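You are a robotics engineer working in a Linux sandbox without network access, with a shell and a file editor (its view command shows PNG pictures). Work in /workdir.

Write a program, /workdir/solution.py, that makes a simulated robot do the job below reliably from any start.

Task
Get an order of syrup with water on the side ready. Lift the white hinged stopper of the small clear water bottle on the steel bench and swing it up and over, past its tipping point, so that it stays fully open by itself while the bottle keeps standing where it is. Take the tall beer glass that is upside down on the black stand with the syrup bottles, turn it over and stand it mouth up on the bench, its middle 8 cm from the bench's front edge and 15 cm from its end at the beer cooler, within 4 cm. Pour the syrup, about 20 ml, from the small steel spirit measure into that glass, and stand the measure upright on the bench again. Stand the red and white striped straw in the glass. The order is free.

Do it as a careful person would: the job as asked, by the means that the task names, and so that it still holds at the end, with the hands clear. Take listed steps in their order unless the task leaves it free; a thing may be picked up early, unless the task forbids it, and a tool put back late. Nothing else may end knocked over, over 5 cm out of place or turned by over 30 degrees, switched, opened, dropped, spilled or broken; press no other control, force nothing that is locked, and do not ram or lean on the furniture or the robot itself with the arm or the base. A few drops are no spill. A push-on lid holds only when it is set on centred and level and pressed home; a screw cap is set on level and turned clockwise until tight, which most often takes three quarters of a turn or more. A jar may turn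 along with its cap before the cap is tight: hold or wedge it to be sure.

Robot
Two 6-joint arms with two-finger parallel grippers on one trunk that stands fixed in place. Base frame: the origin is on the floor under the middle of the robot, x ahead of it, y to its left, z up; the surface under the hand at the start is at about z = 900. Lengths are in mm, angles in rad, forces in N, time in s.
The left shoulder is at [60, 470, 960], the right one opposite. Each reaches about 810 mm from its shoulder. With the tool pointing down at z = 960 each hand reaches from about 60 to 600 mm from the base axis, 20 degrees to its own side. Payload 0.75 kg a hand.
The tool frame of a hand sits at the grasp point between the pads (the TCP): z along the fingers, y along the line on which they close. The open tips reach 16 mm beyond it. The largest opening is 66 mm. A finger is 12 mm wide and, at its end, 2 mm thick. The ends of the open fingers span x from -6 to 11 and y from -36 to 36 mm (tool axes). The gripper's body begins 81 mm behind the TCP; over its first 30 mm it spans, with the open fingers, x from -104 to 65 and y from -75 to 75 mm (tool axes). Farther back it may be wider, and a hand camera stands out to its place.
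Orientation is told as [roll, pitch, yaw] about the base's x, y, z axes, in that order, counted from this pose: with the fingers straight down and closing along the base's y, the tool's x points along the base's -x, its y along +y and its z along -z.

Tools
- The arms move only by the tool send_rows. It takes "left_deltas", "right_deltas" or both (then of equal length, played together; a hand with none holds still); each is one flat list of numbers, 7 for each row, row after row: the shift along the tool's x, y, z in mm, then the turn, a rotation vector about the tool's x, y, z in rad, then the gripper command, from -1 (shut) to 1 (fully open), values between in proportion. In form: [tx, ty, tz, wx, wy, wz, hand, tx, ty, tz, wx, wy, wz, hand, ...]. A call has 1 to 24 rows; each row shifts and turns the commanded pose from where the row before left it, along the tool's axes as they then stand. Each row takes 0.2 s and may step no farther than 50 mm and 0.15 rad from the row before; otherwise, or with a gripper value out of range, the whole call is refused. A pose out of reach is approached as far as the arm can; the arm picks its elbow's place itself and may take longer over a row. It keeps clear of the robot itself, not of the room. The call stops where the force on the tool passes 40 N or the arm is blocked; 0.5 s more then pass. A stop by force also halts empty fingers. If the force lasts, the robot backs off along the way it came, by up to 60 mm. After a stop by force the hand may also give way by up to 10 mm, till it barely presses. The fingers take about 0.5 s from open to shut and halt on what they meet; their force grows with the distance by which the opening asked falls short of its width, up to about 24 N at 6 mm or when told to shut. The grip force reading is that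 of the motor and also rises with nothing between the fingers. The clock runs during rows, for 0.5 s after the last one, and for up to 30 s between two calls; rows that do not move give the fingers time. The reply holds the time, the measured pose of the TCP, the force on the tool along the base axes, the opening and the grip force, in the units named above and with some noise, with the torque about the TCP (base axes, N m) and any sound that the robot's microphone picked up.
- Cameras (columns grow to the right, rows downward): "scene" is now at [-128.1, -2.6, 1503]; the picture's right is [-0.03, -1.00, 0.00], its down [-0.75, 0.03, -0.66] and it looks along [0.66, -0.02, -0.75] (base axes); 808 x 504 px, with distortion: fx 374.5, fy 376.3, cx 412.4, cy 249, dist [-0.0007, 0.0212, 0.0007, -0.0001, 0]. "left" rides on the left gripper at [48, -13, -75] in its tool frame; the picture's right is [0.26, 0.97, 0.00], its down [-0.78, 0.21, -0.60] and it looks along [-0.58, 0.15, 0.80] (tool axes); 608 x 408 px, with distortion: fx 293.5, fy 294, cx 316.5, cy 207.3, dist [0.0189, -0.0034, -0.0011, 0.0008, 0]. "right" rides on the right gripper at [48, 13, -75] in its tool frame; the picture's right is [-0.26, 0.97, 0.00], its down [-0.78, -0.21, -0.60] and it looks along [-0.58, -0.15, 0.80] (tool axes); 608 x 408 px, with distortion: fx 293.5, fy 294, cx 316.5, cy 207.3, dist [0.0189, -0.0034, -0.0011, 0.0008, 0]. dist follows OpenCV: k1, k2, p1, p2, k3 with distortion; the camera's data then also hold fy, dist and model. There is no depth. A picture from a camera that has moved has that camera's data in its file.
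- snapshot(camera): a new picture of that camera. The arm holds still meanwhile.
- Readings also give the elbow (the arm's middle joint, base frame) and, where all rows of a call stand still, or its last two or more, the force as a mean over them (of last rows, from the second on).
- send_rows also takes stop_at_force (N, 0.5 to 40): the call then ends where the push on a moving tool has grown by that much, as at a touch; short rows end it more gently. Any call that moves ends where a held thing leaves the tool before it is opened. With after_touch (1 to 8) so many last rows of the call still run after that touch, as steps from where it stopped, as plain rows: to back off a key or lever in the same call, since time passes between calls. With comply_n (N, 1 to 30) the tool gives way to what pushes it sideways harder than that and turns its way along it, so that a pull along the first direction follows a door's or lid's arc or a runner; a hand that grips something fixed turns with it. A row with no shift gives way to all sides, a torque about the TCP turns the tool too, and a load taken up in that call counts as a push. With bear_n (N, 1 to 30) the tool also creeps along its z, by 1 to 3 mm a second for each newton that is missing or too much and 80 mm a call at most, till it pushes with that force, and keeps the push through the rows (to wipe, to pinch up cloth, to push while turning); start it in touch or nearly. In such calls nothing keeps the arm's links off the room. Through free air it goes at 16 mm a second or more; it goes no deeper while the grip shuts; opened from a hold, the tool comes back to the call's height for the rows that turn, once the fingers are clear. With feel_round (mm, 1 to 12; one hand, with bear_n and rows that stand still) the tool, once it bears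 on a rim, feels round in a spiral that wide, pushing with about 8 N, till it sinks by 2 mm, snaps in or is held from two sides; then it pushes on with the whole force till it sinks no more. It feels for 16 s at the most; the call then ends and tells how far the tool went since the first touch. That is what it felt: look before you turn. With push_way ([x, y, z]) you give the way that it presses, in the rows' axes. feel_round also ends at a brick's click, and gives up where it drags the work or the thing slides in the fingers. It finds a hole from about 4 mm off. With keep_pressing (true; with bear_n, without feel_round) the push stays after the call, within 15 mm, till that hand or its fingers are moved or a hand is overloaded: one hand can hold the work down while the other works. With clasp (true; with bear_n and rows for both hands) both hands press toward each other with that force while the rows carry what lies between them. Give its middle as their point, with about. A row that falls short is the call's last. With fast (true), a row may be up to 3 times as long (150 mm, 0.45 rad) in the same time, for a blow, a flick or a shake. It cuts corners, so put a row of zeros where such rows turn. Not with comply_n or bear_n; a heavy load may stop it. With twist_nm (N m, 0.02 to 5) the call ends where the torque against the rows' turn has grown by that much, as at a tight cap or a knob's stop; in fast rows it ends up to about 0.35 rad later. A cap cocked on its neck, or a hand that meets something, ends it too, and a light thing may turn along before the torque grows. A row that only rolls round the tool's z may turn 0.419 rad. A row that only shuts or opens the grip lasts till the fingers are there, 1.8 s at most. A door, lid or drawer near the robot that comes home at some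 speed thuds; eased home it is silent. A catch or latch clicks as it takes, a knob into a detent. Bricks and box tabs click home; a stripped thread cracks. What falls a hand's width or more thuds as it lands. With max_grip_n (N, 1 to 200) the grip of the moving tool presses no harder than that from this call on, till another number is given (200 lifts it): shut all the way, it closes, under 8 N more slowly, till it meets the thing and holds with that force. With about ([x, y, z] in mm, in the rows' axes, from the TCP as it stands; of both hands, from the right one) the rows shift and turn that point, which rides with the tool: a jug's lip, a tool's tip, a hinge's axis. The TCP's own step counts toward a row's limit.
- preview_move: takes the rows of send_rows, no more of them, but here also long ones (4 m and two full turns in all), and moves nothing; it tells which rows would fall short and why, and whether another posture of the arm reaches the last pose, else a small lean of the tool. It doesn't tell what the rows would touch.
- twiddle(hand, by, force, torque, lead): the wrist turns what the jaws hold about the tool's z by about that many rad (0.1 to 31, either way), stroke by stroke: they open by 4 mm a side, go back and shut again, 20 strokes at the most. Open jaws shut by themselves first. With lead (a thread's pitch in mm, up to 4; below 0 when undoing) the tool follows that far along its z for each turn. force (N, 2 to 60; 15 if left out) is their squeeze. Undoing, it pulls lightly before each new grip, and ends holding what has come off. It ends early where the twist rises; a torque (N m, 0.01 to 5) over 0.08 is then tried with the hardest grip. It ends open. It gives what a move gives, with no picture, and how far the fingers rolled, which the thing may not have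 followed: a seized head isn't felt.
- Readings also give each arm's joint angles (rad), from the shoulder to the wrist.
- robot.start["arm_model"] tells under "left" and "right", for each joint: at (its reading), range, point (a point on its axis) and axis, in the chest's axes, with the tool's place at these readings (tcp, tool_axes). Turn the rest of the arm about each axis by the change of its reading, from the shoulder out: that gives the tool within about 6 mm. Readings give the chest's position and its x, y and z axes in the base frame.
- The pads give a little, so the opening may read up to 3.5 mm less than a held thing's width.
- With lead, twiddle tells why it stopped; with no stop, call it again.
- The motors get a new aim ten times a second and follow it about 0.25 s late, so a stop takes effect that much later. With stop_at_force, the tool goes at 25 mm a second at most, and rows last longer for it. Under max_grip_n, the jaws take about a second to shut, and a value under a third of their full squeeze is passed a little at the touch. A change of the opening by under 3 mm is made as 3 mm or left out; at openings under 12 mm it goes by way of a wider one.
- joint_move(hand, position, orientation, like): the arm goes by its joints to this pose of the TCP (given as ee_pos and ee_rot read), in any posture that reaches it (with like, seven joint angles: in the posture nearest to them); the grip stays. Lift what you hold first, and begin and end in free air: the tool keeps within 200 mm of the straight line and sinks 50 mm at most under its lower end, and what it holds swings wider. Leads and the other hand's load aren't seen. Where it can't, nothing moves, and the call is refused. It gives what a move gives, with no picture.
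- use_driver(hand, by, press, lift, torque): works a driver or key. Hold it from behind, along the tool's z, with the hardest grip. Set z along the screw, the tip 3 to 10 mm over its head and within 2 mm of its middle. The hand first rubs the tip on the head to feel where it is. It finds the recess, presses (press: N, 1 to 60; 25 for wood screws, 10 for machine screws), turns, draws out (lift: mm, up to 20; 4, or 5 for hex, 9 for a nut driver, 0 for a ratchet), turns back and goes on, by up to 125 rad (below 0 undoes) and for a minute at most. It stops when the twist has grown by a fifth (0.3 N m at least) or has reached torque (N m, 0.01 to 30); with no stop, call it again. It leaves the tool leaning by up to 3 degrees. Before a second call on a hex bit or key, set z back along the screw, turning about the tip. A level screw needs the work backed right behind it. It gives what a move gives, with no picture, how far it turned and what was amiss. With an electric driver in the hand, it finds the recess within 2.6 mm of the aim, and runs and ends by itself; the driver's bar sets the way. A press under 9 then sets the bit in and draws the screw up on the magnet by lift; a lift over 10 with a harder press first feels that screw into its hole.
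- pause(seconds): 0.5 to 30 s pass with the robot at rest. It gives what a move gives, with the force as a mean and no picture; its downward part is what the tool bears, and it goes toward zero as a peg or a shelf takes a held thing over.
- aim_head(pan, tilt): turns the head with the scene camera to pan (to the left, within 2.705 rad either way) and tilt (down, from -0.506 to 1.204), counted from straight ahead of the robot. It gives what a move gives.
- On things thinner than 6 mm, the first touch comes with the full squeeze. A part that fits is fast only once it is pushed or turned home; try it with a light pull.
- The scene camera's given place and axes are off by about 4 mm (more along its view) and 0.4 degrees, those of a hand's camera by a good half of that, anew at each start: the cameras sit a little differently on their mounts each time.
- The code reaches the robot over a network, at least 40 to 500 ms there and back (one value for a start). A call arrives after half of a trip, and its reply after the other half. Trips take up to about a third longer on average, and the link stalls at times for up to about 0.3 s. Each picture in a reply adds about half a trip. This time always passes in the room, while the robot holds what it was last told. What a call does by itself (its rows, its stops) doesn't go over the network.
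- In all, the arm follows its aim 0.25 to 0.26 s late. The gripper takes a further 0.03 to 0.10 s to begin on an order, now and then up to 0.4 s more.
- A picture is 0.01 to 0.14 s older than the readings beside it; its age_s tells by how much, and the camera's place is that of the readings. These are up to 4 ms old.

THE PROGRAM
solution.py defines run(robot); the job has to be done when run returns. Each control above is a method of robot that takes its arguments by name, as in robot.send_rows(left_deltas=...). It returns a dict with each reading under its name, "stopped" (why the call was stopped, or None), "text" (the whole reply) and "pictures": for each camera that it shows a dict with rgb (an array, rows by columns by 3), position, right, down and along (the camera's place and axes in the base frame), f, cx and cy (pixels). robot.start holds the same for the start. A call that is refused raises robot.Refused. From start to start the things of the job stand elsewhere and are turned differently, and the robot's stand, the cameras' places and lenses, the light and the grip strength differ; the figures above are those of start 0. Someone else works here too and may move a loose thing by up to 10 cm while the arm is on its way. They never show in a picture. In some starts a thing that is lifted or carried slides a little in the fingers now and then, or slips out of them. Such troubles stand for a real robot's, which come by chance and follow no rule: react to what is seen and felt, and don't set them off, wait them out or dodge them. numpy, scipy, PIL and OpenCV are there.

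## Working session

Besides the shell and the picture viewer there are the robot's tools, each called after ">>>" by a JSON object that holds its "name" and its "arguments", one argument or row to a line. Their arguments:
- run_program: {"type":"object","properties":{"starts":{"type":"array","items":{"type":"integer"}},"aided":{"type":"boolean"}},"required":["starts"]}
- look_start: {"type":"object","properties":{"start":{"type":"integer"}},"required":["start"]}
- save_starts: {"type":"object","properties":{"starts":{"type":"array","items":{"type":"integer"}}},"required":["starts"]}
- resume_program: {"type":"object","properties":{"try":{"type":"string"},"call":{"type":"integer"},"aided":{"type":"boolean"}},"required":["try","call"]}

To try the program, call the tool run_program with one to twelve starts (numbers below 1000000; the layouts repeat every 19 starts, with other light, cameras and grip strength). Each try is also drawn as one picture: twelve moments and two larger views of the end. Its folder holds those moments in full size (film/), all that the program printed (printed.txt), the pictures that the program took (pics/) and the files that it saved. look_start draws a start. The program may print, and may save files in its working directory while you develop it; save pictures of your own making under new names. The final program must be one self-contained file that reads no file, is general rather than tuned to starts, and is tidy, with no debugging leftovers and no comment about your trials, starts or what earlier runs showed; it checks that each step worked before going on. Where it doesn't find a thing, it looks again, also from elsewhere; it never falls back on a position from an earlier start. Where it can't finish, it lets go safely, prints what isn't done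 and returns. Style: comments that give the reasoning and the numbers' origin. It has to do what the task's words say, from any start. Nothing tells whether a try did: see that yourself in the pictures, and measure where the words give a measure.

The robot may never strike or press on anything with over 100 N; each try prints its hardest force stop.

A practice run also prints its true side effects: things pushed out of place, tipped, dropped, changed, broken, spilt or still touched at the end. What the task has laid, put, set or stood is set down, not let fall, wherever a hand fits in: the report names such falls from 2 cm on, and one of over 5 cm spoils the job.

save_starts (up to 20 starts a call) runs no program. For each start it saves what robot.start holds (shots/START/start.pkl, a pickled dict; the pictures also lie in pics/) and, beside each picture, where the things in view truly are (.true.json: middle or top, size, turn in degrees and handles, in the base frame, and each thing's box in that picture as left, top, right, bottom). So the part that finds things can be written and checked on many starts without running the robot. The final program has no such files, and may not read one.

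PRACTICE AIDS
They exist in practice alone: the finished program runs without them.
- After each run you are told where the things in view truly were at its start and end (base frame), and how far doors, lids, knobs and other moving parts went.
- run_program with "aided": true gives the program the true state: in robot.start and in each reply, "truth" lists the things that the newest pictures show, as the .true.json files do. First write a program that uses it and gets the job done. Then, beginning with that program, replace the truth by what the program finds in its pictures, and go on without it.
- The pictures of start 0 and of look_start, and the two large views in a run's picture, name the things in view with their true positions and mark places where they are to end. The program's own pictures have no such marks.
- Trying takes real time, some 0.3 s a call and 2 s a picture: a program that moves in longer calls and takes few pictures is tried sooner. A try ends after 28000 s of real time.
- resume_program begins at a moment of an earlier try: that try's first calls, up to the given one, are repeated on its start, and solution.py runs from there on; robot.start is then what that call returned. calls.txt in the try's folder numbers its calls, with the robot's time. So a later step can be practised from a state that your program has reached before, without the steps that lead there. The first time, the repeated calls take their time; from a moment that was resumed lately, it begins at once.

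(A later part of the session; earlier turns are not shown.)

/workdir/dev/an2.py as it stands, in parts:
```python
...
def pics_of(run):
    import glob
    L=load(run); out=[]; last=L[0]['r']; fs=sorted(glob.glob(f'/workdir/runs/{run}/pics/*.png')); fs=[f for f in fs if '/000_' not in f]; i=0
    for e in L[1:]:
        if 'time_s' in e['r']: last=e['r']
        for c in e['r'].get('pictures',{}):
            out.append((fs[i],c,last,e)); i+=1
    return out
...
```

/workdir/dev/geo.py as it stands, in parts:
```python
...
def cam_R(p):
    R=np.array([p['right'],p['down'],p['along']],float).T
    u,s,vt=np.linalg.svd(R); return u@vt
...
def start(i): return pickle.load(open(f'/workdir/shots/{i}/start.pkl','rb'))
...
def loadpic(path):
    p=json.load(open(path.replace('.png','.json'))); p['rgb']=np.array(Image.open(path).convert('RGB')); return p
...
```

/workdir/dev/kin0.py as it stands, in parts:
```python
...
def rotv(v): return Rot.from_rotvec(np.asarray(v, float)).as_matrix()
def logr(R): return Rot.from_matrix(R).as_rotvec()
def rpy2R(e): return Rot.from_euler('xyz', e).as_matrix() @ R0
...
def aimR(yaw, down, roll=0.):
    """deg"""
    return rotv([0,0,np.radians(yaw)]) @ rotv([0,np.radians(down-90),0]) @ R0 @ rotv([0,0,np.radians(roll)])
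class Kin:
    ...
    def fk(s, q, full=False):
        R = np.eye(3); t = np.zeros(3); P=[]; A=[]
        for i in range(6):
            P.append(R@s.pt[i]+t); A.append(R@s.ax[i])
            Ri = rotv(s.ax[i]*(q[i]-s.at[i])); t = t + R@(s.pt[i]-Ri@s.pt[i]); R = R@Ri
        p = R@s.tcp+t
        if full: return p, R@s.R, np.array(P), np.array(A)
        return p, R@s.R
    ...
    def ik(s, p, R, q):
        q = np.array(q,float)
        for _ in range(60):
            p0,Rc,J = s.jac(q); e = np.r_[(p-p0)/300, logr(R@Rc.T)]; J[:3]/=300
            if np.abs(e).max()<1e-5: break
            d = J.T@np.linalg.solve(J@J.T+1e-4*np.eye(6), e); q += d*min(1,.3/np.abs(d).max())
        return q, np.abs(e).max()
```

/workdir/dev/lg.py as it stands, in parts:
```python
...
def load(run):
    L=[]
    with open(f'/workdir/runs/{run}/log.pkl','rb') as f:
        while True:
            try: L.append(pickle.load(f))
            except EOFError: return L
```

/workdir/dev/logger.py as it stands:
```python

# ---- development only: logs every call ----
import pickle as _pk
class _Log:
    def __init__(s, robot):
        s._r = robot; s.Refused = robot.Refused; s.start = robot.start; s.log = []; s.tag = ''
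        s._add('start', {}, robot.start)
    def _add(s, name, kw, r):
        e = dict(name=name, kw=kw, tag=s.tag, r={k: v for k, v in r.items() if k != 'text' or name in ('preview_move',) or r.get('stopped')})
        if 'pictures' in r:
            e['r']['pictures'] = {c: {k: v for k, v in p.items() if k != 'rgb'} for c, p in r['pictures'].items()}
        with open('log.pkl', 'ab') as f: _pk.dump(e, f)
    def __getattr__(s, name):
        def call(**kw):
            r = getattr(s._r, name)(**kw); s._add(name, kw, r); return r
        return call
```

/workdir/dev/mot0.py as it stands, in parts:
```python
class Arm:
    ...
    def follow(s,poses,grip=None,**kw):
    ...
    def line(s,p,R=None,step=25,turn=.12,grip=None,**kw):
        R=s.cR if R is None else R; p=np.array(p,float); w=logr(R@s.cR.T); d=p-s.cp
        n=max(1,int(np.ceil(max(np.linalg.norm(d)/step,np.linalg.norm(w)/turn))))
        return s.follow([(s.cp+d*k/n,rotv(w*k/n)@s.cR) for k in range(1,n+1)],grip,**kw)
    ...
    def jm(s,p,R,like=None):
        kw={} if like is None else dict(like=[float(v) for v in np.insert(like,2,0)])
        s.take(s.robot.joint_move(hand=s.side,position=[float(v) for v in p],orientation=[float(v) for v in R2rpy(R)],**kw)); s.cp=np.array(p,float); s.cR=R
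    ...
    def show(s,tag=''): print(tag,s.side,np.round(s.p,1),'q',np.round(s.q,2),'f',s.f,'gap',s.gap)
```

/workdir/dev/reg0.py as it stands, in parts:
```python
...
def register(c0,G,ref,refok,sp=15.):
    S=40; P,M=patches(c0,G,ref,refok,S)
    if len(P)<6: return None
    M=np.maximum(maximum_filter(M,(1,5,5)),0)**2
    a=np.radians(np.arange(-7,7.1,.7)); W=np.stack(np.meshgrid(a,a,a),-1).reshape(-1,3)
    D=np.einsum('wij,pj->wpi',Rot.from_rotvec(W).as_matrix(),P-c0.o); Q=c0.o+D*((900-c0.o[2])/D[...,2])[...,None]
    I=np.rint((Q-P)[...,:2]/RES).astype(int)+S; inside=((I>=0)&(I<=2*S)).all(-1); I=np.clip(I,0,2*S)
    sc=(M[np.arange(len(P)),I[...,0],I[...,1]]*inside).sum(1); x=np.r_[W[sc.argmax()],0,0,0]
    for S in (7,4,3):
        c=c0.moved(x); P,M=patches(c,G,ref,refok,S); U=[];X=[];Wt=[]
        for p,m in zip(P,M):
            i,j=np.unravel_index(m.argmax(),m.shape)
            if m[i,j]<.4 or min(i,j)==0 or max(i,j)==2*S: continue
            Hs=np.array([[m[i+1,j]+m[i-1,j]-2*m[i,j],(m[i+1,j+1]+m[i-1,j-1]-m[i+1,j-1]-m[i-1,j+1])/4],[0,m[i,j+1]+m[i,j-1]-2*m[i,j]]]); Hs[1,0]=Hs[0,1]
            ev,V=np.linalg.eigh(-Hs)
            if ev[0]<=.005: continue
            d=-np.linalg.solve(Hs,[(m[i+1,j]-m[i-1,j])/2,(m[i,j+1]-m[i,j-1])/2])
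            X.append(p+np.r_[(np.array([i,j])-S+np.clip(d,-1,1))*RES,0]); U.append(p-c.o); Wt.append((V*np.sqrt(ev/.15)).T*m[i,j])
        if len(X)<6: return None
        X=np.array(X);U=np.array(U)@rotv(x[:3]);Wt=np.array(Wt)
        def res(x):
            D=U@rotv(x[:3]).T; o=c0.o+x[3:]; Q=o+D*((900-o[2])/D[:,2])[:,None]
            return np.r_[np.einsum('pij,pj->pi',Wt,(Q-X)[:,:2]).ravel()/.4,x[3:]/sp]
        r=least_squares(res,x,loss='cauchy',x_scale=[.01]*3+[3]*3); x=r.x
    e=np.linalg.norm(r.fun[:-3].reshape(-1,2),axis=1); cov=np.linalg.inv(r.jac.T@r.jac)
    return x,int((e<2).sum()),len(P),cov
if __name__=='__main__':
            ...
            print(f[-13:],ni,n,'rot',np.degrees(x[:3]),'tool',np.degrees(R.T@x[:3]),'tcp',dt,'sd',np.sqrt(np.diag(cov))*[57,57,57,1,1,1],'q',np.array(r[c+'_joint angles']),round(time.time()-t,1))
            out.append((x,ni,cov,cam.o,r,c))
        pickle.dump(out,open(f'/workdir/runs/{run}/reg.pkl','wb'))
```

```bash
cd /workdir/dev; cat > an4.py <<'E'
from kin0 import *; from lg import *
from scipy.optimize import least_squares
np.set_printoptions(precision=2,suppress=True,linewidth=200)
def grav(k,q):
    p,R,P,A=k.fk(q,True)
    pts=[(P[1]+P[2])/2*.4+P[2]*.6,(P[2]+P[3])/2,(P[3]+P[4])/2,(P[4]+P[5])/2,p+R@[-15,0,-95]]; ms=[.8,.33,.41,.12,.6]
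    tau=np.zeros(6)
    for j in range(6):
        for b in range(max(j-1,0),5): tau[j]+=A[j]@np.cross(pts[b]-P[j],[0,0,-9.81*ms[b]])/1000
    return tau
def fit(run,use,verbose=False):
    D=pickle.load(open(f'/workdir/runs/{run}/reg.pkl','rb')); st=load(run)[0]['r']; side=D[0][5]; k=Kin(st,side)
    Q=[np.array(d[4][side+'_joint angles'])[k.idx] for d in D]
    Q=[k.ik(np.array(d[4][side+'_ee_pos']),rpy2R(d[4][side+'_ee_rot']),q)[0] for d,q in zip(D,Q)]
    T=[grav(k,q) for q in Q]
    def res(x,raw=False):
        out=[]
        for d,q,t in zip(D,Q,T):
            p0,R0_=k.fk(q); dq=x[:6]+('c' in use)*x[6:12]*t+('b' in use)*x[12:18]*np.tanh(t/.05)
            p,R=k.fk(q+dq); o=p+R@(R0_.T@(d[3]-p0)+('m' in use)*x[18:21]); dR=R@rotv(('m' in use)*x[21:24])@R0_.T
            S=rotv(('s' in use)*x[24:27]); o=S@(o-[300,0,900])+[300,0,900]+('s' in use)*x[27:30]; dR=S@dR
            er=logr(dR@rotv(d[0][:3]).T); ep=o-d[3]-d[0][3:]
            out.append(np.r_[np.degrees(er),ep] if raw else np.r_[np.degrees(er)/.1,ep/.6])
        if raw: return np.array(out)
        return np.r_[np.ravel(out),x[:6]/.05,x[6:12]/.05,x[12:18]/.03,x[18:21]/2,x[21:24]/.005,x[24:27]/.005,x[27:30]/6]
    x=least_squares(res,np.zeros(30),x_scale='jac',loss='soft_l1').x; e=res(x,True)
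    print(run,use,'rms',e.std(0),'max',np.abs(e).max(0))
    if verbose: print(' off',np.degrees(x[:6]),'comp',np.degrees(x[6:12]),'back',np.degrees(x[12:18]),'\n mount',x[18:21],np.degrees(x[21:24]),'scene',np.degrees(x[24:27]),x[27:30]); print(' tau range',np.min(T,0),np.max(T,0))
if __name__=='__main__':
  for run in sys.argv[1:]:
    for use in ('','ms','cms','bms','cbms'): fit(run,use,len(use)>=2)
E
python3 an4.py 007_start3 007_start8
```

```text
007_start3  rms [0.23 0.27 0.22 1.05 1.12 2.12] max [0.47 0.9  0.66 2.31 2.95 4.78]
007_start3 ms rms [0.1  0.16 0.12 0.77 0.85 1.22] max [0.28 0.68 0.31 3.06 2.44 2.4 ]
 off [ 0.64  0.42  0.08 -1.48 -1.23  2.11] comp [-0.  0.  0. -0.  0.  0.] back [-0. -0. -0.  0.  0.  0.] 
 mount [ 0.84 -0.39 -2.83] [-0.18 -0.02  0.03] scene [-0.44 -0.43  0.09] [ 3.95 -1.8   0.12]
 tau range [ 0.   -0.03  3.15 -0.25 -0.07 -0.02] [0.   6.21 3.94 0.4  0.46 0.06]
007_start3 cms rms [0.11 0.14 0.12 0.66 0.81 1.15] max [0.36 0.52 0.33 2.41 2.07 2.05]
 off [ 0.61  0.64 -1.22 -1.44 -1.12  2.06] comp [-0.   -0.03  0.31  0.01 -0.32  1.3 ] back [-0. -0. -0. -0. -0. -0.] 
 mount [ 0.88 -0.39 -3.16] [-0.2   0.    0.03] scene [-0.53 -0.39  0.08] [ 3.36 -2.28 -1.35]
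 tau range [ 0.   -0.03  3.15 -0.25 -0.07 -0.02] [0.   6.21 3.94 0.4  0.46 0.06]
007_start3 bms rms [0.11 0.15 0.12 0.74 0.85 1.19] max [0.35 0.63 0.33 3.04 2.33 2.39]
 off [ 0.63  0.51  0.02 -1.48 -1.23  2.08] comp [ 0.  0. -0. -0.  0. -0.] back [-0.   -0.09  0.01 -0.    0.02  0.08] 
 mount [ 0.86 -0.4  -3.1 ] [-0.19  0.    0.03] scene [-0.47 -0.41  0.09] [ 3.83 -1.94 -0.57]
 tau range [ 0.   -0.03  3.15 -0.25 -0.07 -0.02] [0.   6.21 3.94 0.4  0.46 0.06]
007_start3 cbms rms [0.11 0.13 0.12 0.68 0.82 1.1 ] max [0.4  0.53 0.32 2.55 2.07 2.18]
 off [ 0.61  0.66 -1.23 -1.46 -1.09  2.06] comp [ 0.   -0.02  0.42  0.19 -0.73  0.84] back [ 0.   -0.09 -0.42 -0.06  0.06  0.04] 
 mount [ 0.91 -0.44 -3.25] [-0.19  0.03  0.03] scene [-0.52 -0.37  0.08] [ 3.23 -2.25 -1.52]
 tau range [ 0.   -0.03  3.15 -0.25 -0.07 -0.02] [0.   6.21 3.94 0.4  0.46 0.06]
007_start8  rms [0.14 0.14 0.12 2.55 5.02 3.53] max [0.24 0.3  0.38 7.85 8.91 7.16]
007_start8 ms rms [0.07 0.07 0.04 0.4  0.35 0.95] max [0.17 0.22 0.12 1.31 0.75 2.04]
 off [-0.59  0.44 -0.08  1.87 -3.72 -3.36] comp [ 0.  0. -0. -0.  0.  0.] back [ 0. -0. -0.  0.  0.  0.] 
 mount [-3.29 -1.78  5.08] [ 0.07 -0.15 -0.01] scene [-0.06 -0.03 -0.09] [-15.08  -3.07   2.38]
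 tau range [ 0.   -0.04  3.16 -0.26 -0.06 -0.02] [0.   6.18 3.94 0.39 0.47 0.06]
007_start8 cms rms [0.06 0.07 0.04 0.43 0.31 0.9 ] max [0.16 0.25 0.12 1.51 0.65 2.28]
 off [-0.6   0.49 -1.24  1.9  -3.68 -3.36] comp [ 0.   -0.01  0.3  -0.29 -0.19 -0.16] back [-0. -0.  0. -0.  0.  0.] 
 mount [-3.24 -1.82  5.04] [ 0.07 -0.13 -0.01] scene [-0.12  0.04 -0.09] [-15.63  -3.41   1.57]
 tau range [ 0.   -0.04  3.16 -0.26 -0.06 -0.02] [0.   6.18 3.94 0.39 0.47 0.06]
007_start8 bms rms [0.06 0.07 0.04 0.41 0.34 0.95] max [0.16 0.21 0.11 1.32 0.73 1.99]
 off [-0.59  0.47 -0.09  1.87 -3.73 -3.36] comp [-0.  0. -0.  0.  0. -0.] back [-0.   -0.03 -0.03 -0.04  0.   -0.01] 
 mount [-3.25 -1.81  4.98] [ 0.09 -0.14 -0.01] scene [-0.07  0.01 -0.09] [-15.33  -3.16   1.99]
 tau range [ 0.   -0.04  3.16 -0.26 -0.06 -0.02] [0.   6.18 3.94 0.39 0.47 0.06]
007_start8 cbms rms [0.06 0.07 0.04 0.42 0.31 0.9 ] max [0.16 0.23 0.13 1.47 0.65 2.27]
 off [-0.6   0.48 -0.97  1.9  -3.67 -3.36] comp [ 0.    0.    0.32 -0.32 -0.14 -0.34] back [ 0.   -0.02 -0.34  0.01 -0.01  0.01] 
 mount [-3.25 -1.81  5.06] [ 0.07 -0.13 -0.01] scene [-0.12  0.04 -0.09] [-15.62  -3.43   1.57]
 tau range [ 0.   -0.04  3.16 -0.26 -0.06 -0.02] [0.   6.18 3.94 0.39 0.47 0.06]
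```

```bash
cd /workdir
cd dev; sed -i 's/    return x,int((e<2).sum()),len(P),cov/    register.last=(U[e<2]@c0.R*0+(U[e<2]@c0.R),X[e<2],Wt[e<2])\n    return x,int((e<2).sum()),len(P),cov/; s/out.append((x,ni,cov,cam.o,r,c))/out.append((x,ni,cov,cam.o,r,c,cam.R,register.last,sc.o,sc.R))/' reg0.py; python3 reg0.py 007_start3 007_start8 >/dev/null; cat > an5.py <<'E'
from kin0 import *; from lg import *; from geo import *; from an4 import grav
from scipy.optimize import least_squares
np.set_printoptions(precision=2,suppress=True,linewidth=200)
def fit(run,use,sel=None):
    D=pickle.load(open(f'/workdir/runs/{run}/reg.pkl','rb')); st=load(run)[0]['r']; side=D[0][5]; k=Kin(st,side)
    if sel is not None: D=[D[i] for i in sel]
    pc=st['pictures'][side]; mp=k.R.T@(pc['position']-k.tcp); mR=k.R.T@cam_R(pc)
    Q=[k.ik(d[3]-d[6]@mR.T@mp,d[6]@mR.T,np.array(d[4][side+'_joint angles'])[k.idx])[0] for d in D]; T=[grav(k,q) for q in Q]
    so,sR=D[0][8:10]
    def hit(o,d,z): return o+d*((z-o[2])/d[:,2])[:,None]
    def res(x,raw=False):
        out=[]
        for d,q,t in zip(D,Q,T):
            U,X,W=d[7]; p,R=k.fk(q+x[:6]+('c' in use)*x[6:12]*t); z=900+x[26]*('z' in use)
            A=hit(p+R@(mp+mR@x[12:15]),(U*[1,1,1+x[24]*('f' in use)])@(R@mR@rotv(x[15:18])).T,z)
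            B=hit(so+sR@x[18:21],((X-so)@sR*[1,1,1+x[25]*('f' in use)])@(sR@rotv(x[21:24])).T,z)
            e=np.einsum('pij,pj->pi',W,(A-B)[:,:2]); out.append(e.ravel()*(1 if raw else 1/.4/np.sqrt(len(e)/20)))
        if raw: return np.concatenate(out)
        return np.r_[np.concatenate(out),x[:6]/.05,x[6:12]/.02,x[12:15]/[2,2,5],x[15:18]/.005,x[18:21]/[4,4,10],x[21:24]/.007,x[24:26]/.02,x[26]/5]
    r=least_squares(res,np.zeros(27),x_scale='jac'); x=r.x
    print(run,use,'rms %.3f'%res(x,True).std(),'off',np.degrees(x[:6]),'comp',np.degrees(x[6:12]),'\n   mount',x[12:15],np.degrees(x[15:18]),'scene',x[18:21],np.degrees(x[21:24]),'f%',x[24:26]*100,'z',x[26:])
for run in sys.argv[1:]:
    for use in ('','c','f','cf','cfz'): fit(run,use)
E
python3 an5.py 007_start3 007_start8; python3 -c "
from kin0 import *; from geo import *
np.set_printoptions(precision=1,suppress=True,linewidth=200)
for i in range(0,19,3):
    st=start(i)
    for side in ('left','right'):
        k=Kin(st,side); pc=st['pictures'][side]; print(i,side,k.R.T@(pc['position']-k.tcp),(k.R.T@cam_R(pc))[:,2]*100,pc['f'],pc['cx'],pc['cy'],pc['rgb'].shape, k.pt[4]-k.pt[1])
"
```

```text
007_start3  rms 0.362 off [ 0.44  0.13 -0.02 -1.47 -0.9   2.14] comp [-0.  0. -0. -0.  0. -0.] 
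   mount [-0.52  0.65 -3.  ] [-0.15  0.06  0.09] scene [ 5.4  -3.18 -3.99] [-0.35 -0.3   0.42] f% [0. 0.] z [0.]
007_start3 c rms 0.313 off [ 0.53  0.24  0.23 -1.46 -0.99  2.17] comp [-0.   -0.01 -0.06 -0.27 -0.22 -0.  ] 
   mount [-0.36  1.06 -3.9 ] [-0.15  0.03  0.06] scene [ 4.97 -2.71 -4.1 ] [-0.34 -0.31  0.35] f% [0. 0.] z [0.]
007_start3 f rms 0.357 off [ 0.48  0.1   0.   -1.46 -0.91  2.14] comp [-0.  0.  0. -0.  0.  0.] 
   mount [-0.53  0.56 -3.09] [-0.16  0.06  0.09] scene [ 6.08 -4.    0.01] [-0.43 -0.38  0.38] f% [ 0.03 -0.61] z [0.]
007_start3 cf rms 0.311 off [ 0.54  0.23  0.21 -1.46 -0.99  2.16] comp [-0.   -0.01 -0.05 -0.26 -0.23  0.06] 
   mount [-0.39  0.95 -4.27] [-0.17  0.03  0.06] scene [ 5.19 -2.94 -2.94] [-0.37 -0.34  0.34] f% [ 0.11 -0.18] z [0.]
007_start3 cfz rms 0.311 off [ 0.54  0.21  0.2  -1.46 -0.98  2.16] comp [ 0.   -0.01 -0.05 -0.29 -0.27 -0.04] 
   mount [-0.4   1.05 -4.42] [-0.17  0.03  0.06] scene [ 5.31 -3.04 -3.05] [-0.36 -0.34  0.34] f% [ 0.11 -0.18] z [0.35]
007_start8  rms 0.320 off [-0.36 -0.02  0.16  1.9  -3.64 -3.39] comp [ 0. -0. -0.  0.  0.  0.] 
   mount [-1.17  0.13  6.96] [-0.14 -0.02 -0.03] scene [ 3.74 -7.09 11.08] [ 0.1  -0.41 -0.24] f% [0. 0.] z [0.]
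007_start8 c rms 0.297 off [-0.3   0.16  0.13  1.91 -3.66 -3.36] comp [-0.   -0.01 -0.01 -0.18 -0.16 -0.92] 
   mount [-1.03  0.33  6.29] [-0.15 -0.04 -0.05] scene [ 3.1  -7.15 10.64] [ 0.09 -0.42 -0.28] f% [0. 0.] z [0.]
007_start8 f rms 0.319 off [-0.35 -0.02  0.16  1.9  -3.64 -3.4 ] comp [ 0. -0.  0. -0. -0. -0.] 
   mount [-1.2   0.06  6.81] [-0.14 -0.01 -0.03] scene [ 3.98 -7.41 12.6 ] [ 0.07 -0.44 -0.25] f% [ 0.05 -0.23] z [0.]
007_start8 cf rms 0.297 off [-0.3   0.15  0.14  1.91 -3.66 -3.36] comp [-0.   -0.01 -0.01 -0.18 -0.16 -0.93] 
   mount [-1.05  0.3   6.09] [-0.15 -0.04 -0.05] scene [ 3.06 -7.07 10.41] [ 0.1  -0.41 -0.27] f% [0.06 0.04] z [0.]
007_start8 cfz rms 0.297 off [-0.3   0.14  0.13  1.91 -3.65 -3.36] comp [ 0.   -0.01 -0.01 -0.2  -0.19 -1.01] 
   mount [-1.05  0.37  5.98] [-0.15 -0.04 -0.05] scene [ 3.15 -7.13 10.31] [ 0.1  -0.41 -0.28] f% [0.06 0.04] z [0.25]
0 left [ 47.4 -12.5 -74.3] [-57.7  15.3  80.2] 293.5 316.5 207.3 (408, 608, 3) [242.2  -0.5 397.3]
0 right [ 48.2  12.4 -75.5] [-57.7 -15.2  80.2] 293.5 316.5 207.3 (408, 608, 3) [241.4  -0.4 398.5]
3 left [ 48.2 -13.  -74. ] [-57.7  15.2  80.2] 293.5 316.5 207.3 (408, 608, 3) [241.7   0.4 397.9]
3 right [ 47.4  12.6 -75.5] [-57.7 -15.3  80.2] 293.5 316.5 207.3 (408, 608, 3) [242.3   0.1 397.6]
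6 left [ 47.9 -12.4 -74.2] [-57.6  15.2  80.3] 293.5 316.5 207.3 (408, 608, 3) [241.3   0.4 398.3]
6 right [ 47.4  12.5 -75.5] [-57.7 -15.3  80.3] 293.5 316.5 207.3 (408, 608, 3) [241.9   0.2 398. ]
9 left [ 47.7 -13.1 -74.3] [-57.7  15.3  80.3] 293.5 316.5 207.3 (408, 608, 3) [241.7  -0.4 397.7]
9 right [ 47.3  12.8 -75.7] [-57.6 -15.3  80.3] 293.5 316.5 207.3 (408, 608, 3) [242.3  -0.6 397.8]
12 left [ 47.3 -12.1 -74.1] [-57.7  15.3  80.2] 293.5 316.5 207.3 (408, 608, 3) [241.2   0.5 398.3]
12 right [ 47.8  12.4 -75.9] [-57.7 -15.3  80.2] 293.5 316.5 207.3 (408, 608, 3) [241.7   0.1 398.4]
15 left [ 48.1 -12.7 -74. ] [-57.7  15.3  80.2] 293.5 316.5 207.3 (408, 608, 3) [241.7  -0.3 397.8]
15 right [ 47.6  13.  -75.9] [-57.7 -15.3  80.2] 293.5 316.5 207.3 (408, 608, 3) [242.    0.3 398. ]
18 left [ 47.7 -12.9 -74. ] [-57.7  15.2  80.3] 293.5 316.5 207.3 (408, 608, 3) [242.1   0.6 397.8]
18 right [ 48.   13.2 -75.8] [-57.7 -15.3  80.2] 293.5 316.5 207.3 (408, 608, 3) [241.8   0.  398.1]
```

```bash
mkdir -p /workdir/dev/parts; cd /workdir/dev/parts; cat > a_base.py <<'E'
"""Gets an order of syrup with water on the side ready (lengths in mm, base frame)."""
import copy
import warnings

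import cv2
import numpy as np
from scipy.ndimage import map_coordinates, maximum_filter
from scipy.optimize import least_squares, minimize
from scipy.spatial.transform import Rotation

TOP = 900.0                                # height of the bench and of the black stand
EX, EY, UP = np.eye(3)
FINGERS_DOWN = np.diag([-1.0, 1.0, -1.0])  # the tool's axes at roll = pitch = yaw = 0
FULL_GAP = 66.0


class Trouble(Exception):
    """A step can't go on as planned."""


def unit(v):
    return v / np.linalg.norm(v, axis=-1, keepdims=True)


def turn(vector):
    """Rotation matrix of a rotation vector."""
    return cv2.Rodrigues(np.array(vector, float))[0]


def turn_of(matrix):
    return Rotation.from_matrix(matrix).as_rotvec()


def squared(matrix):
    """The rotation nearest to a matrix of rounded axes."""
    u, _, vt = np.linalg.svd(matrix)
    return u @ vt


def heading(yaw):
    return np.array([np.cos(np.radians(yaw)), np.sin(np.radians(yaw)), 0.0])


def aim(yaw, down, roll=0.0):
    """Tool axes for fingers that point toward yaw and so far down (degrees).

    At roll 0 the jaws close level and the hand's camera is underneath; at 180 it is on top.
    """
    yaw, down, roll = np.radians([yaw, down - 90.0, roll])
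    return turn(yaw * UP) @ turn(down * EY) @ FINGERS_DOWN @ turn(roll * UP)


def angle_between(a, b):
    return np.degrees(np.arccos(np.clip(unit(a) @ unit(b), -1.0, 1.0)))


class View:
    """A picture with its camera. The calibration keeps place and axes up to date."""

    def __init__(self, name, picture):
        self.name, self.rgb = name, np.asarray(picture["rgb"])
        self.told_place = np.array(picture["position"], float)
        self.told_axes = squared(np.array([picture[k] for k in ("right", "down", "along")], float).T)
        self.place, self.axes = self.told_place, self.told_axes
        self.focal = np.array([picture["f"], picture.get("fy", picture["f"])], float)
        self.centre = np.array([picture["cx"], picture["cy"]], float)
        self.dist = np.array(picture.get("dist", np.zeros(5)), float)
        # On a log scale, contrasts don't depend on the brightness of the light.
        self.grey = np.log(cv2.cvtColor(self.rgb, cv2.COLOR_RGB2GRAY).astype(np.float32) + 10)
        self.free = np.ones(self.grey.shape, np.uint8)  # 0 where the robot hides the room
        self.free[:3] = self.free[-3:] = self.free[:, :3] = self.free[:, -3:] = 0
        self.joints = None

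    def pixels(self, points):
        local = (np.asarray(points, float) - self.place) @ self.axes
        depth = np.maximum(local[..., 2], 1e-3)
        x, y = np.clip(local[..., 0] / depth, -2, 2), np.clip(local[..., 1] / depth, -2, 2)
        k1, k2, p1, p2, k3 = self.dist
        r = x * x + y * y
        gain = 1 + r * (k1 + r * (k2 + r * k3))
        return np.stack([x * gain + 2 * p1 * x * y + p2 * (r + 2 * x * x),
                         y * gain + 2 * p2 * x * y + p1 * (r + 2 * y * y)], -1) * self.focal + self.centre

    def rays(self, pixels):
        plain = (np.asarray(pixels, float) - self.centre) / self.focal
        xy = cv2.undistortPoints(plain.reshape(-1, 1, 2), np.eye(3), self.dist)[:, 0]
        return unit(np.c_[xy, np.ones(len(xy))]) @ self.axes.T

    def sample(self, image, points):
        """Values of an image of this view at a grid of points in the room."""
        uv = self.pixels(points).astype(np.float32)
        return cv2.remap(image, uv[..., 0], uv[..., 1], cv2.INTER_LINEAR)

    def hide(self, points, margin=4):
        """Marks the outline of a convex part of the robot as hiding the room."""
        points = points[(points - self.place) @ self.axes[:, 2] > 3]
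        if len(points) >= 3:
            hull = cv2.convexHull(np.rint(self.pixels(points)).astype(np.int32))
            cv2.fillConvexPoly(self.free, hull, 0)
            cv2.polylines(self.free, [hull], True, 0, 2 * margin + 1)


def at_height(place, rays, z):
    """Where rays from a place meet the level z."""
    return place + rays * ((z - place[2]) / rays[..., 2])[..., None]


def level_grid(x0, x1, y0, y1, step, z=TOP):
    x, y = np.meshgrid(np.arange(x0, x1, step), np.arange(y0, y1, step), indexing="ij")
    return np.stack([x, y, np.full(x.shape, z)], -1)

E
cd ..; cat > an6.py <<'E'
exec(open('parts/a_base.py').read())
from geo import loadpic, start; from kin0 import Kin, rpy2R; from an2 import pics_of; from PIL import Image
# sections of a finger: z, x from, x to, thickness
SEC=[(16,-4,9,2),(0,-11,16,7),(-20,-20,25,13),(-38,-28,31,20),(-62,-30,31,24)]
def finger(gap,s): return np.array([[x,s*(gap/2+d),z] for z,a,b,t in SEC for x in (a,b) for d in (0,t)],float)
ims=[]
def draw(p,P,R,gap):
    v=View('x',p); im=cv2.resize((255*(v.rgb/255.)**.5).astype(np.uint8),None,fx=1.5,fy=1.5)
    for s in (-1,1):
        F=finger(gap,s); uv=(v.pixels(P+F@R.T)+.5)*1.5
        for k in range(4): cv2.polylines(im,[uv[k::4].astype(np.int32)],False,(255,0,0) if k%2==0 else (0,255,0),1)
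        for u in uv: cv2.circle(im,tuple(u.astype(int)),2,(255,255,0),-1)
    ims.append(im)
st=start(2)
for side in ('left','right'):
    k=Kin(st,side); draw(st['pictures'][side],k.tcp,k.R,66)
for f,c,r,e in pics_of('006_start3'):
    if c=='left': draw(loadpic(f),np.array(r['left_ee_pos']),rpy2R(r['left_ee_rot']),r['left_finger_gap'])
st=start(8); k=Kin(st,'right'); draw(st['pictures']['right'],k.tcp,k.R,66)
Image.fromarray(np.vstack([np.hstack(ims[:2]),np.hstack(ims[2:4])])).save('/workdir/pics/a.png')
E
python3 an6.py
```

```text
(no output)
```

View /workdir/pics/a.png

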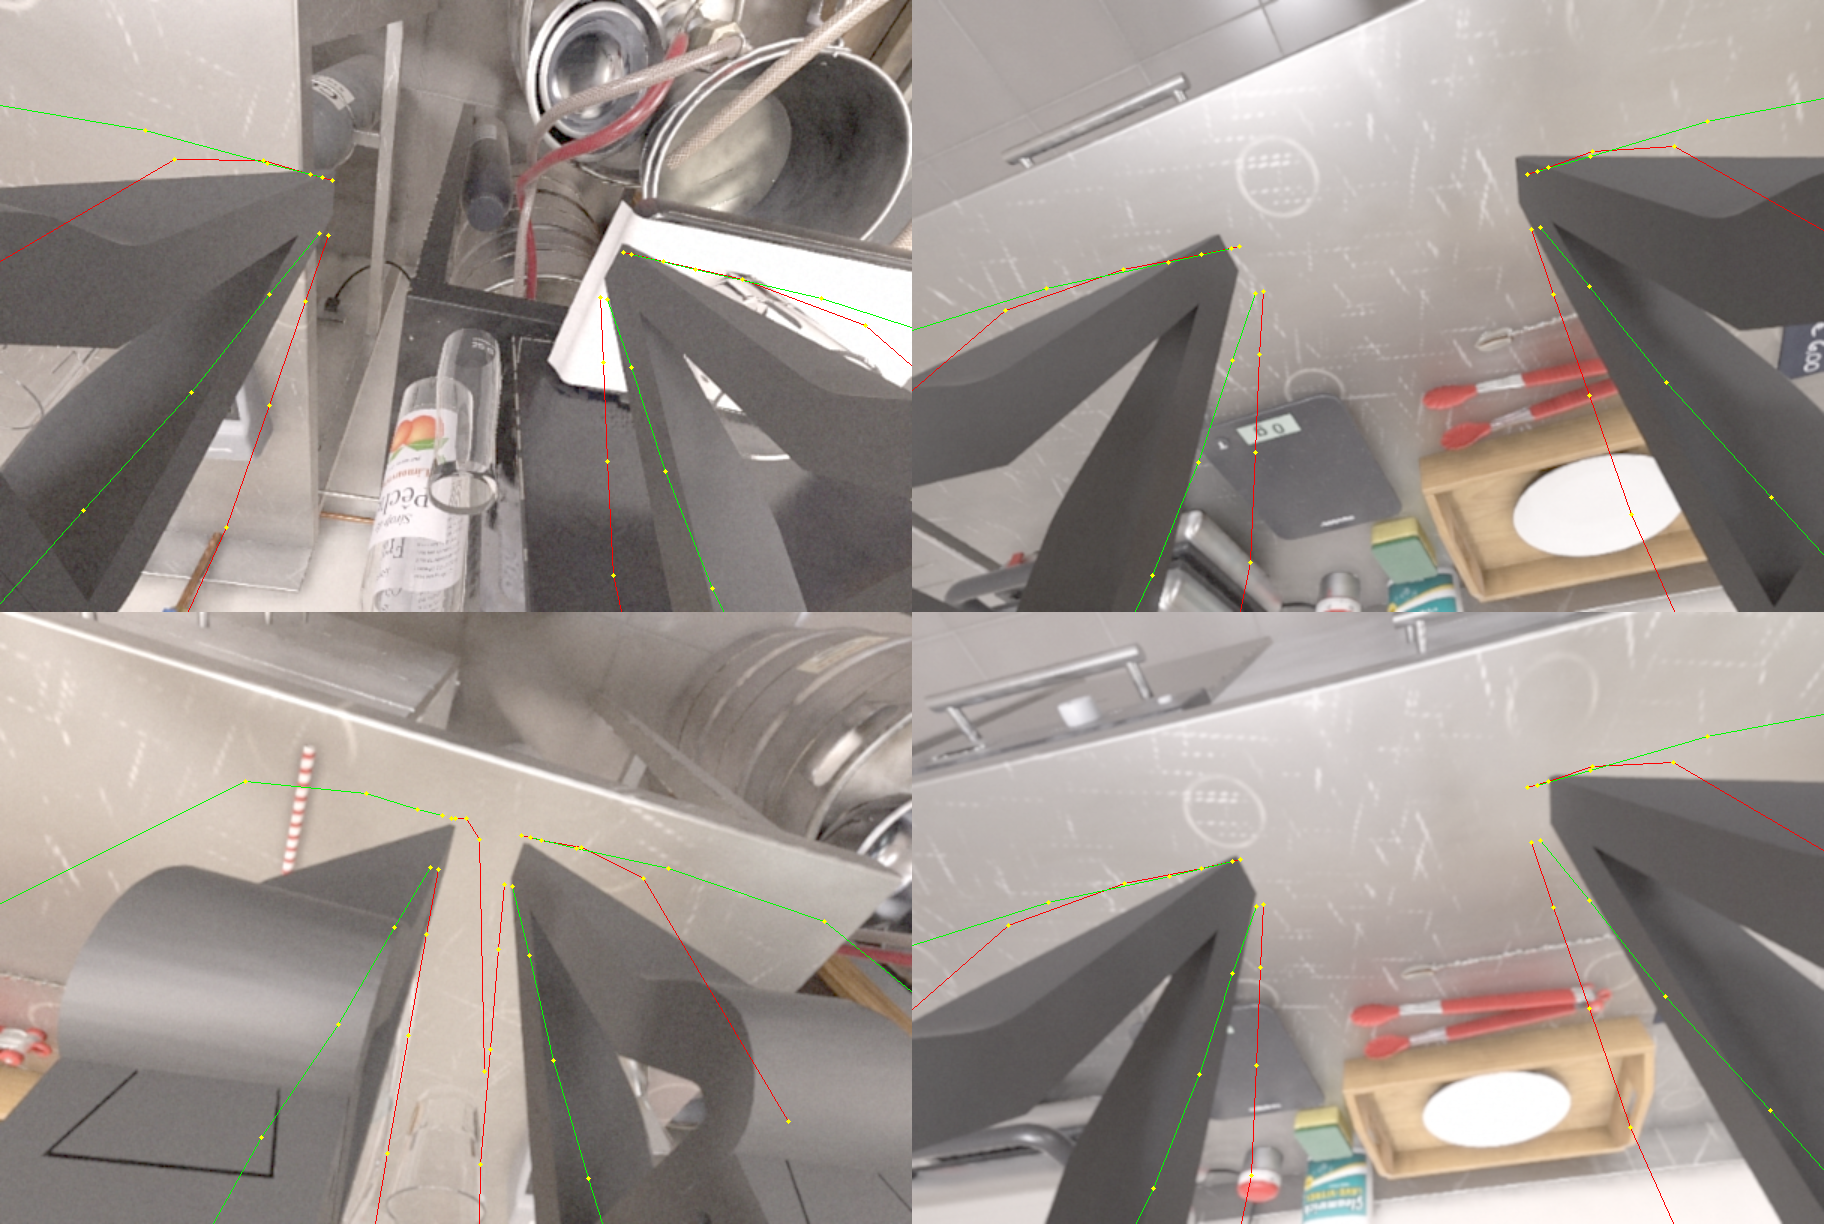

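```bash
cd /workdir/dev; cat > e4.py <<'E'
def ease(A,p,R,step=15,turn=.06):
    w=logr(R@A.cR.T); d=p-A.cp; n=max(2,int(np.ceil(1.5*max(np.linalg.norm(d)/step,np.linalg.norm(w)/turn))))
    t=np.arange(1,n+1)/n; t=t*t*(3-2*t)
    A.follow([(A.cp+d*k,rotv(w*k)@A.cR) for k in t])
def run(robot):
    robot=_Log(robot); A=Arm(robot,'right'); rng=np.random.default_rng(1)
    for base,Rb,like in (([380,-380,1100],aimR(15,70),None),([420,-330,1060],aimR(50,0),[.2,.3,1.9,-.6,-1.1,.3])):
        A.jm(base,Rb,like); A.show()
        for k in range(14):
            p=np.array(base)+rng.uniform(-60,60,3); R=rotv(rng.normal(0,.12,3))@Rb
            ease(A,p,R)
        for ax in range(3):
            ease(A,np.array(base,float),Rb)
            for sg in (1,-1,-1,1):
                for k in range(4): A.line(A.cp+np.eye(3)[ax]*sg*5,step=2.6)
E
cd ..; cat dev/kin0.py dev/logger.py dev/mot0.py dev/e4.py > solution.py; cat > dev/an7.py <<'E'
from kin0 import *; from lg import *; from an4 import grav
import matplotlib
E
python3 -c "import matplotlib" 
```

```text
Traceback (most recent call last):
  File "<string>", line 1, in <module>
    import matplotlib
ModuleNotFoundError: No module named 'matplotlib'
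```

>>> {"name": "run_program", "arguments": {
  "starts": [11]
}}

```text
start 11: the program ran to its end; ended at 187 s after 132 calls; force stops 0; side effects: none; picture: runs/008_start11/film.png
truly, at the start (base frame, mm): swing stopper middle [548.0, -20.0, 1143.0], turned to 0.0 degrees (shut 0.0, open 125.0); tall beer glass middle [638.0, 451.0, 979.0], turned 75.0 degrees; steel work bench top [720.0, -460.0, 900.0], turned -90.0 degrees; spirit measure middle [557.0, 175.0, 944.0], turned -104.0 degrees; paper straw middle [499.0, -156.0, 903.0], turned -39.0 degrees; black steel stand middle [834.0, 620.0, 450.0], turned -90.0 degrees; faceted tumbler middle [496.0, 601.0, 1021.0], turned -80.0 degrees; water flow lever middle [535.0, 563.0, 1274.0], turned to 80.0 degrees (shut 0.0, open 90.0); chilled water tap handle middle [503.0, 598.0, 1339.0], turned to 0.0 degrees (shut 0.0, open 48.0); paper towel middle [519.0, 638.0, 971.0], its own corners [[446.0, 775.0, 973.0], [446.0, 519.0, 947.0], [592.0, 512.0, 950.0], [592.0, 775.0, 974.0]], 96% lying open; drip tray grid middle [519.0, 651.0, 970.0], turned -90.0 degrees; beer tap handle middle [503.0, 683.0, 1345.0], turned to 0.0 degrees (shut 0.0, open 48.0); syrup bottle cap middle [716.0, 431.0, 1206.0], turned -48.0 degrees; bar spoon middle [635.0, -360.0, 904.0], turned -90.0 degrees; peach syrup bottle middle [716.0, 431.0, 1058.0], turned -48.0 degrees; braided beer hose middle [502.0, 512.0, 768.0]
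truly, at the end (base frame, mm): swing stopper middle [548.0, -20.0, 1143.0], turned to 0.0 degrees (shut 0.0, open 125.0); tall beer glass middle [638.0, 451.0, 979.0], turned 75.0 degrees; steel work bench top [720.0, -460.0, 900.0], turned -90.0 degrees; spirit measure middle [557.0, 175.0, 944.0], turned -104.0 degrees; paper straw middle [499.0, -156.0, 903.0], turned -39.0 degrees; black steel stand middle [834.0, 620.0, 450.0], turned -90.0 degrees; faceted tumbler middle [496.0, 601.0, 1021.0], turned -80.0 degrees; water flow lever middle [535.0, 563.0, 1274.0], turned to 80.0 degrees (shut 0.0, open 90.0); bar spoon middle [635.0, -360.0, 904.0], turned -90.0 degrees; chilled water tap handle middle [503.0, 598.0, 1339.0], turned to 0.0 degrees (shut 0.0, open 48.0); beer flow lever middle [535.0, 648.0, 1274.0], turned to 80.0 degrees (shut 0.0, open 90.0); top drawer middle [592.0, -350.0, 779.0], slid to 0.0 (shut 0.0, open 475.0); paper towel middle [519.0, 638.0, 971.0], its own corners [[446.0, 775.0, 973.0], [446.0, 519.0, 947.0], [592.0, 512.0, 950.0], [592.0, 775.0, 974.0]], 96% lying open; small water bottle middle [550.0, -20.0, 1023.0], turned -90.0 degrees; drip tray grid middle [519.0, 651.0, 970.0], turned -90.0 degrees; beer tap handle middle [503.0, 683.0, 1345.0], turned to 0.0 degrees (shut 0.0, open 48.0)
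truly, parts that move: swing stopper turns from 0 (shut) to 125 (open) degrees: 0 at the start, 0 to 0 on the way, 0 at the end; water flow lever turns from 0 (shut) to 90 (open) degrees: 80 at the start, 80 to 80 on the way, 80 at the end; chilled water tap handle turns from 0 (shut) to 48 (open) degrees: 0 at the start, 0 to 0 on the way, 0 at the end; beer tap handle turns from 0 (shut) to 48 (open) degrees: 0 at the start, 0 to 0 on the way, 0 at the end; top drawer slides from 0 (shut) to 475 (open) mm: 0 at the start, 0 to 0 on the way, 0 at the end; beer flow lever turns from 0 (shut) to 90 (open) degrees: 80 at the start, 80 to 80 on the way, 80 at the end
 right [ 379.2 -380.7 1100.2] q [ 0.27 -0.31  1.8  -0.    1.31  0.01] f [ 2.7 -0.8  8.2] gap 66.0
 right [ 420.7 -329.3 1059.5] q [-0.05 -0.15  2.48 -1.1  -1.11  0.7 ] f [2.  2.4 6.5] gap 66.0
```

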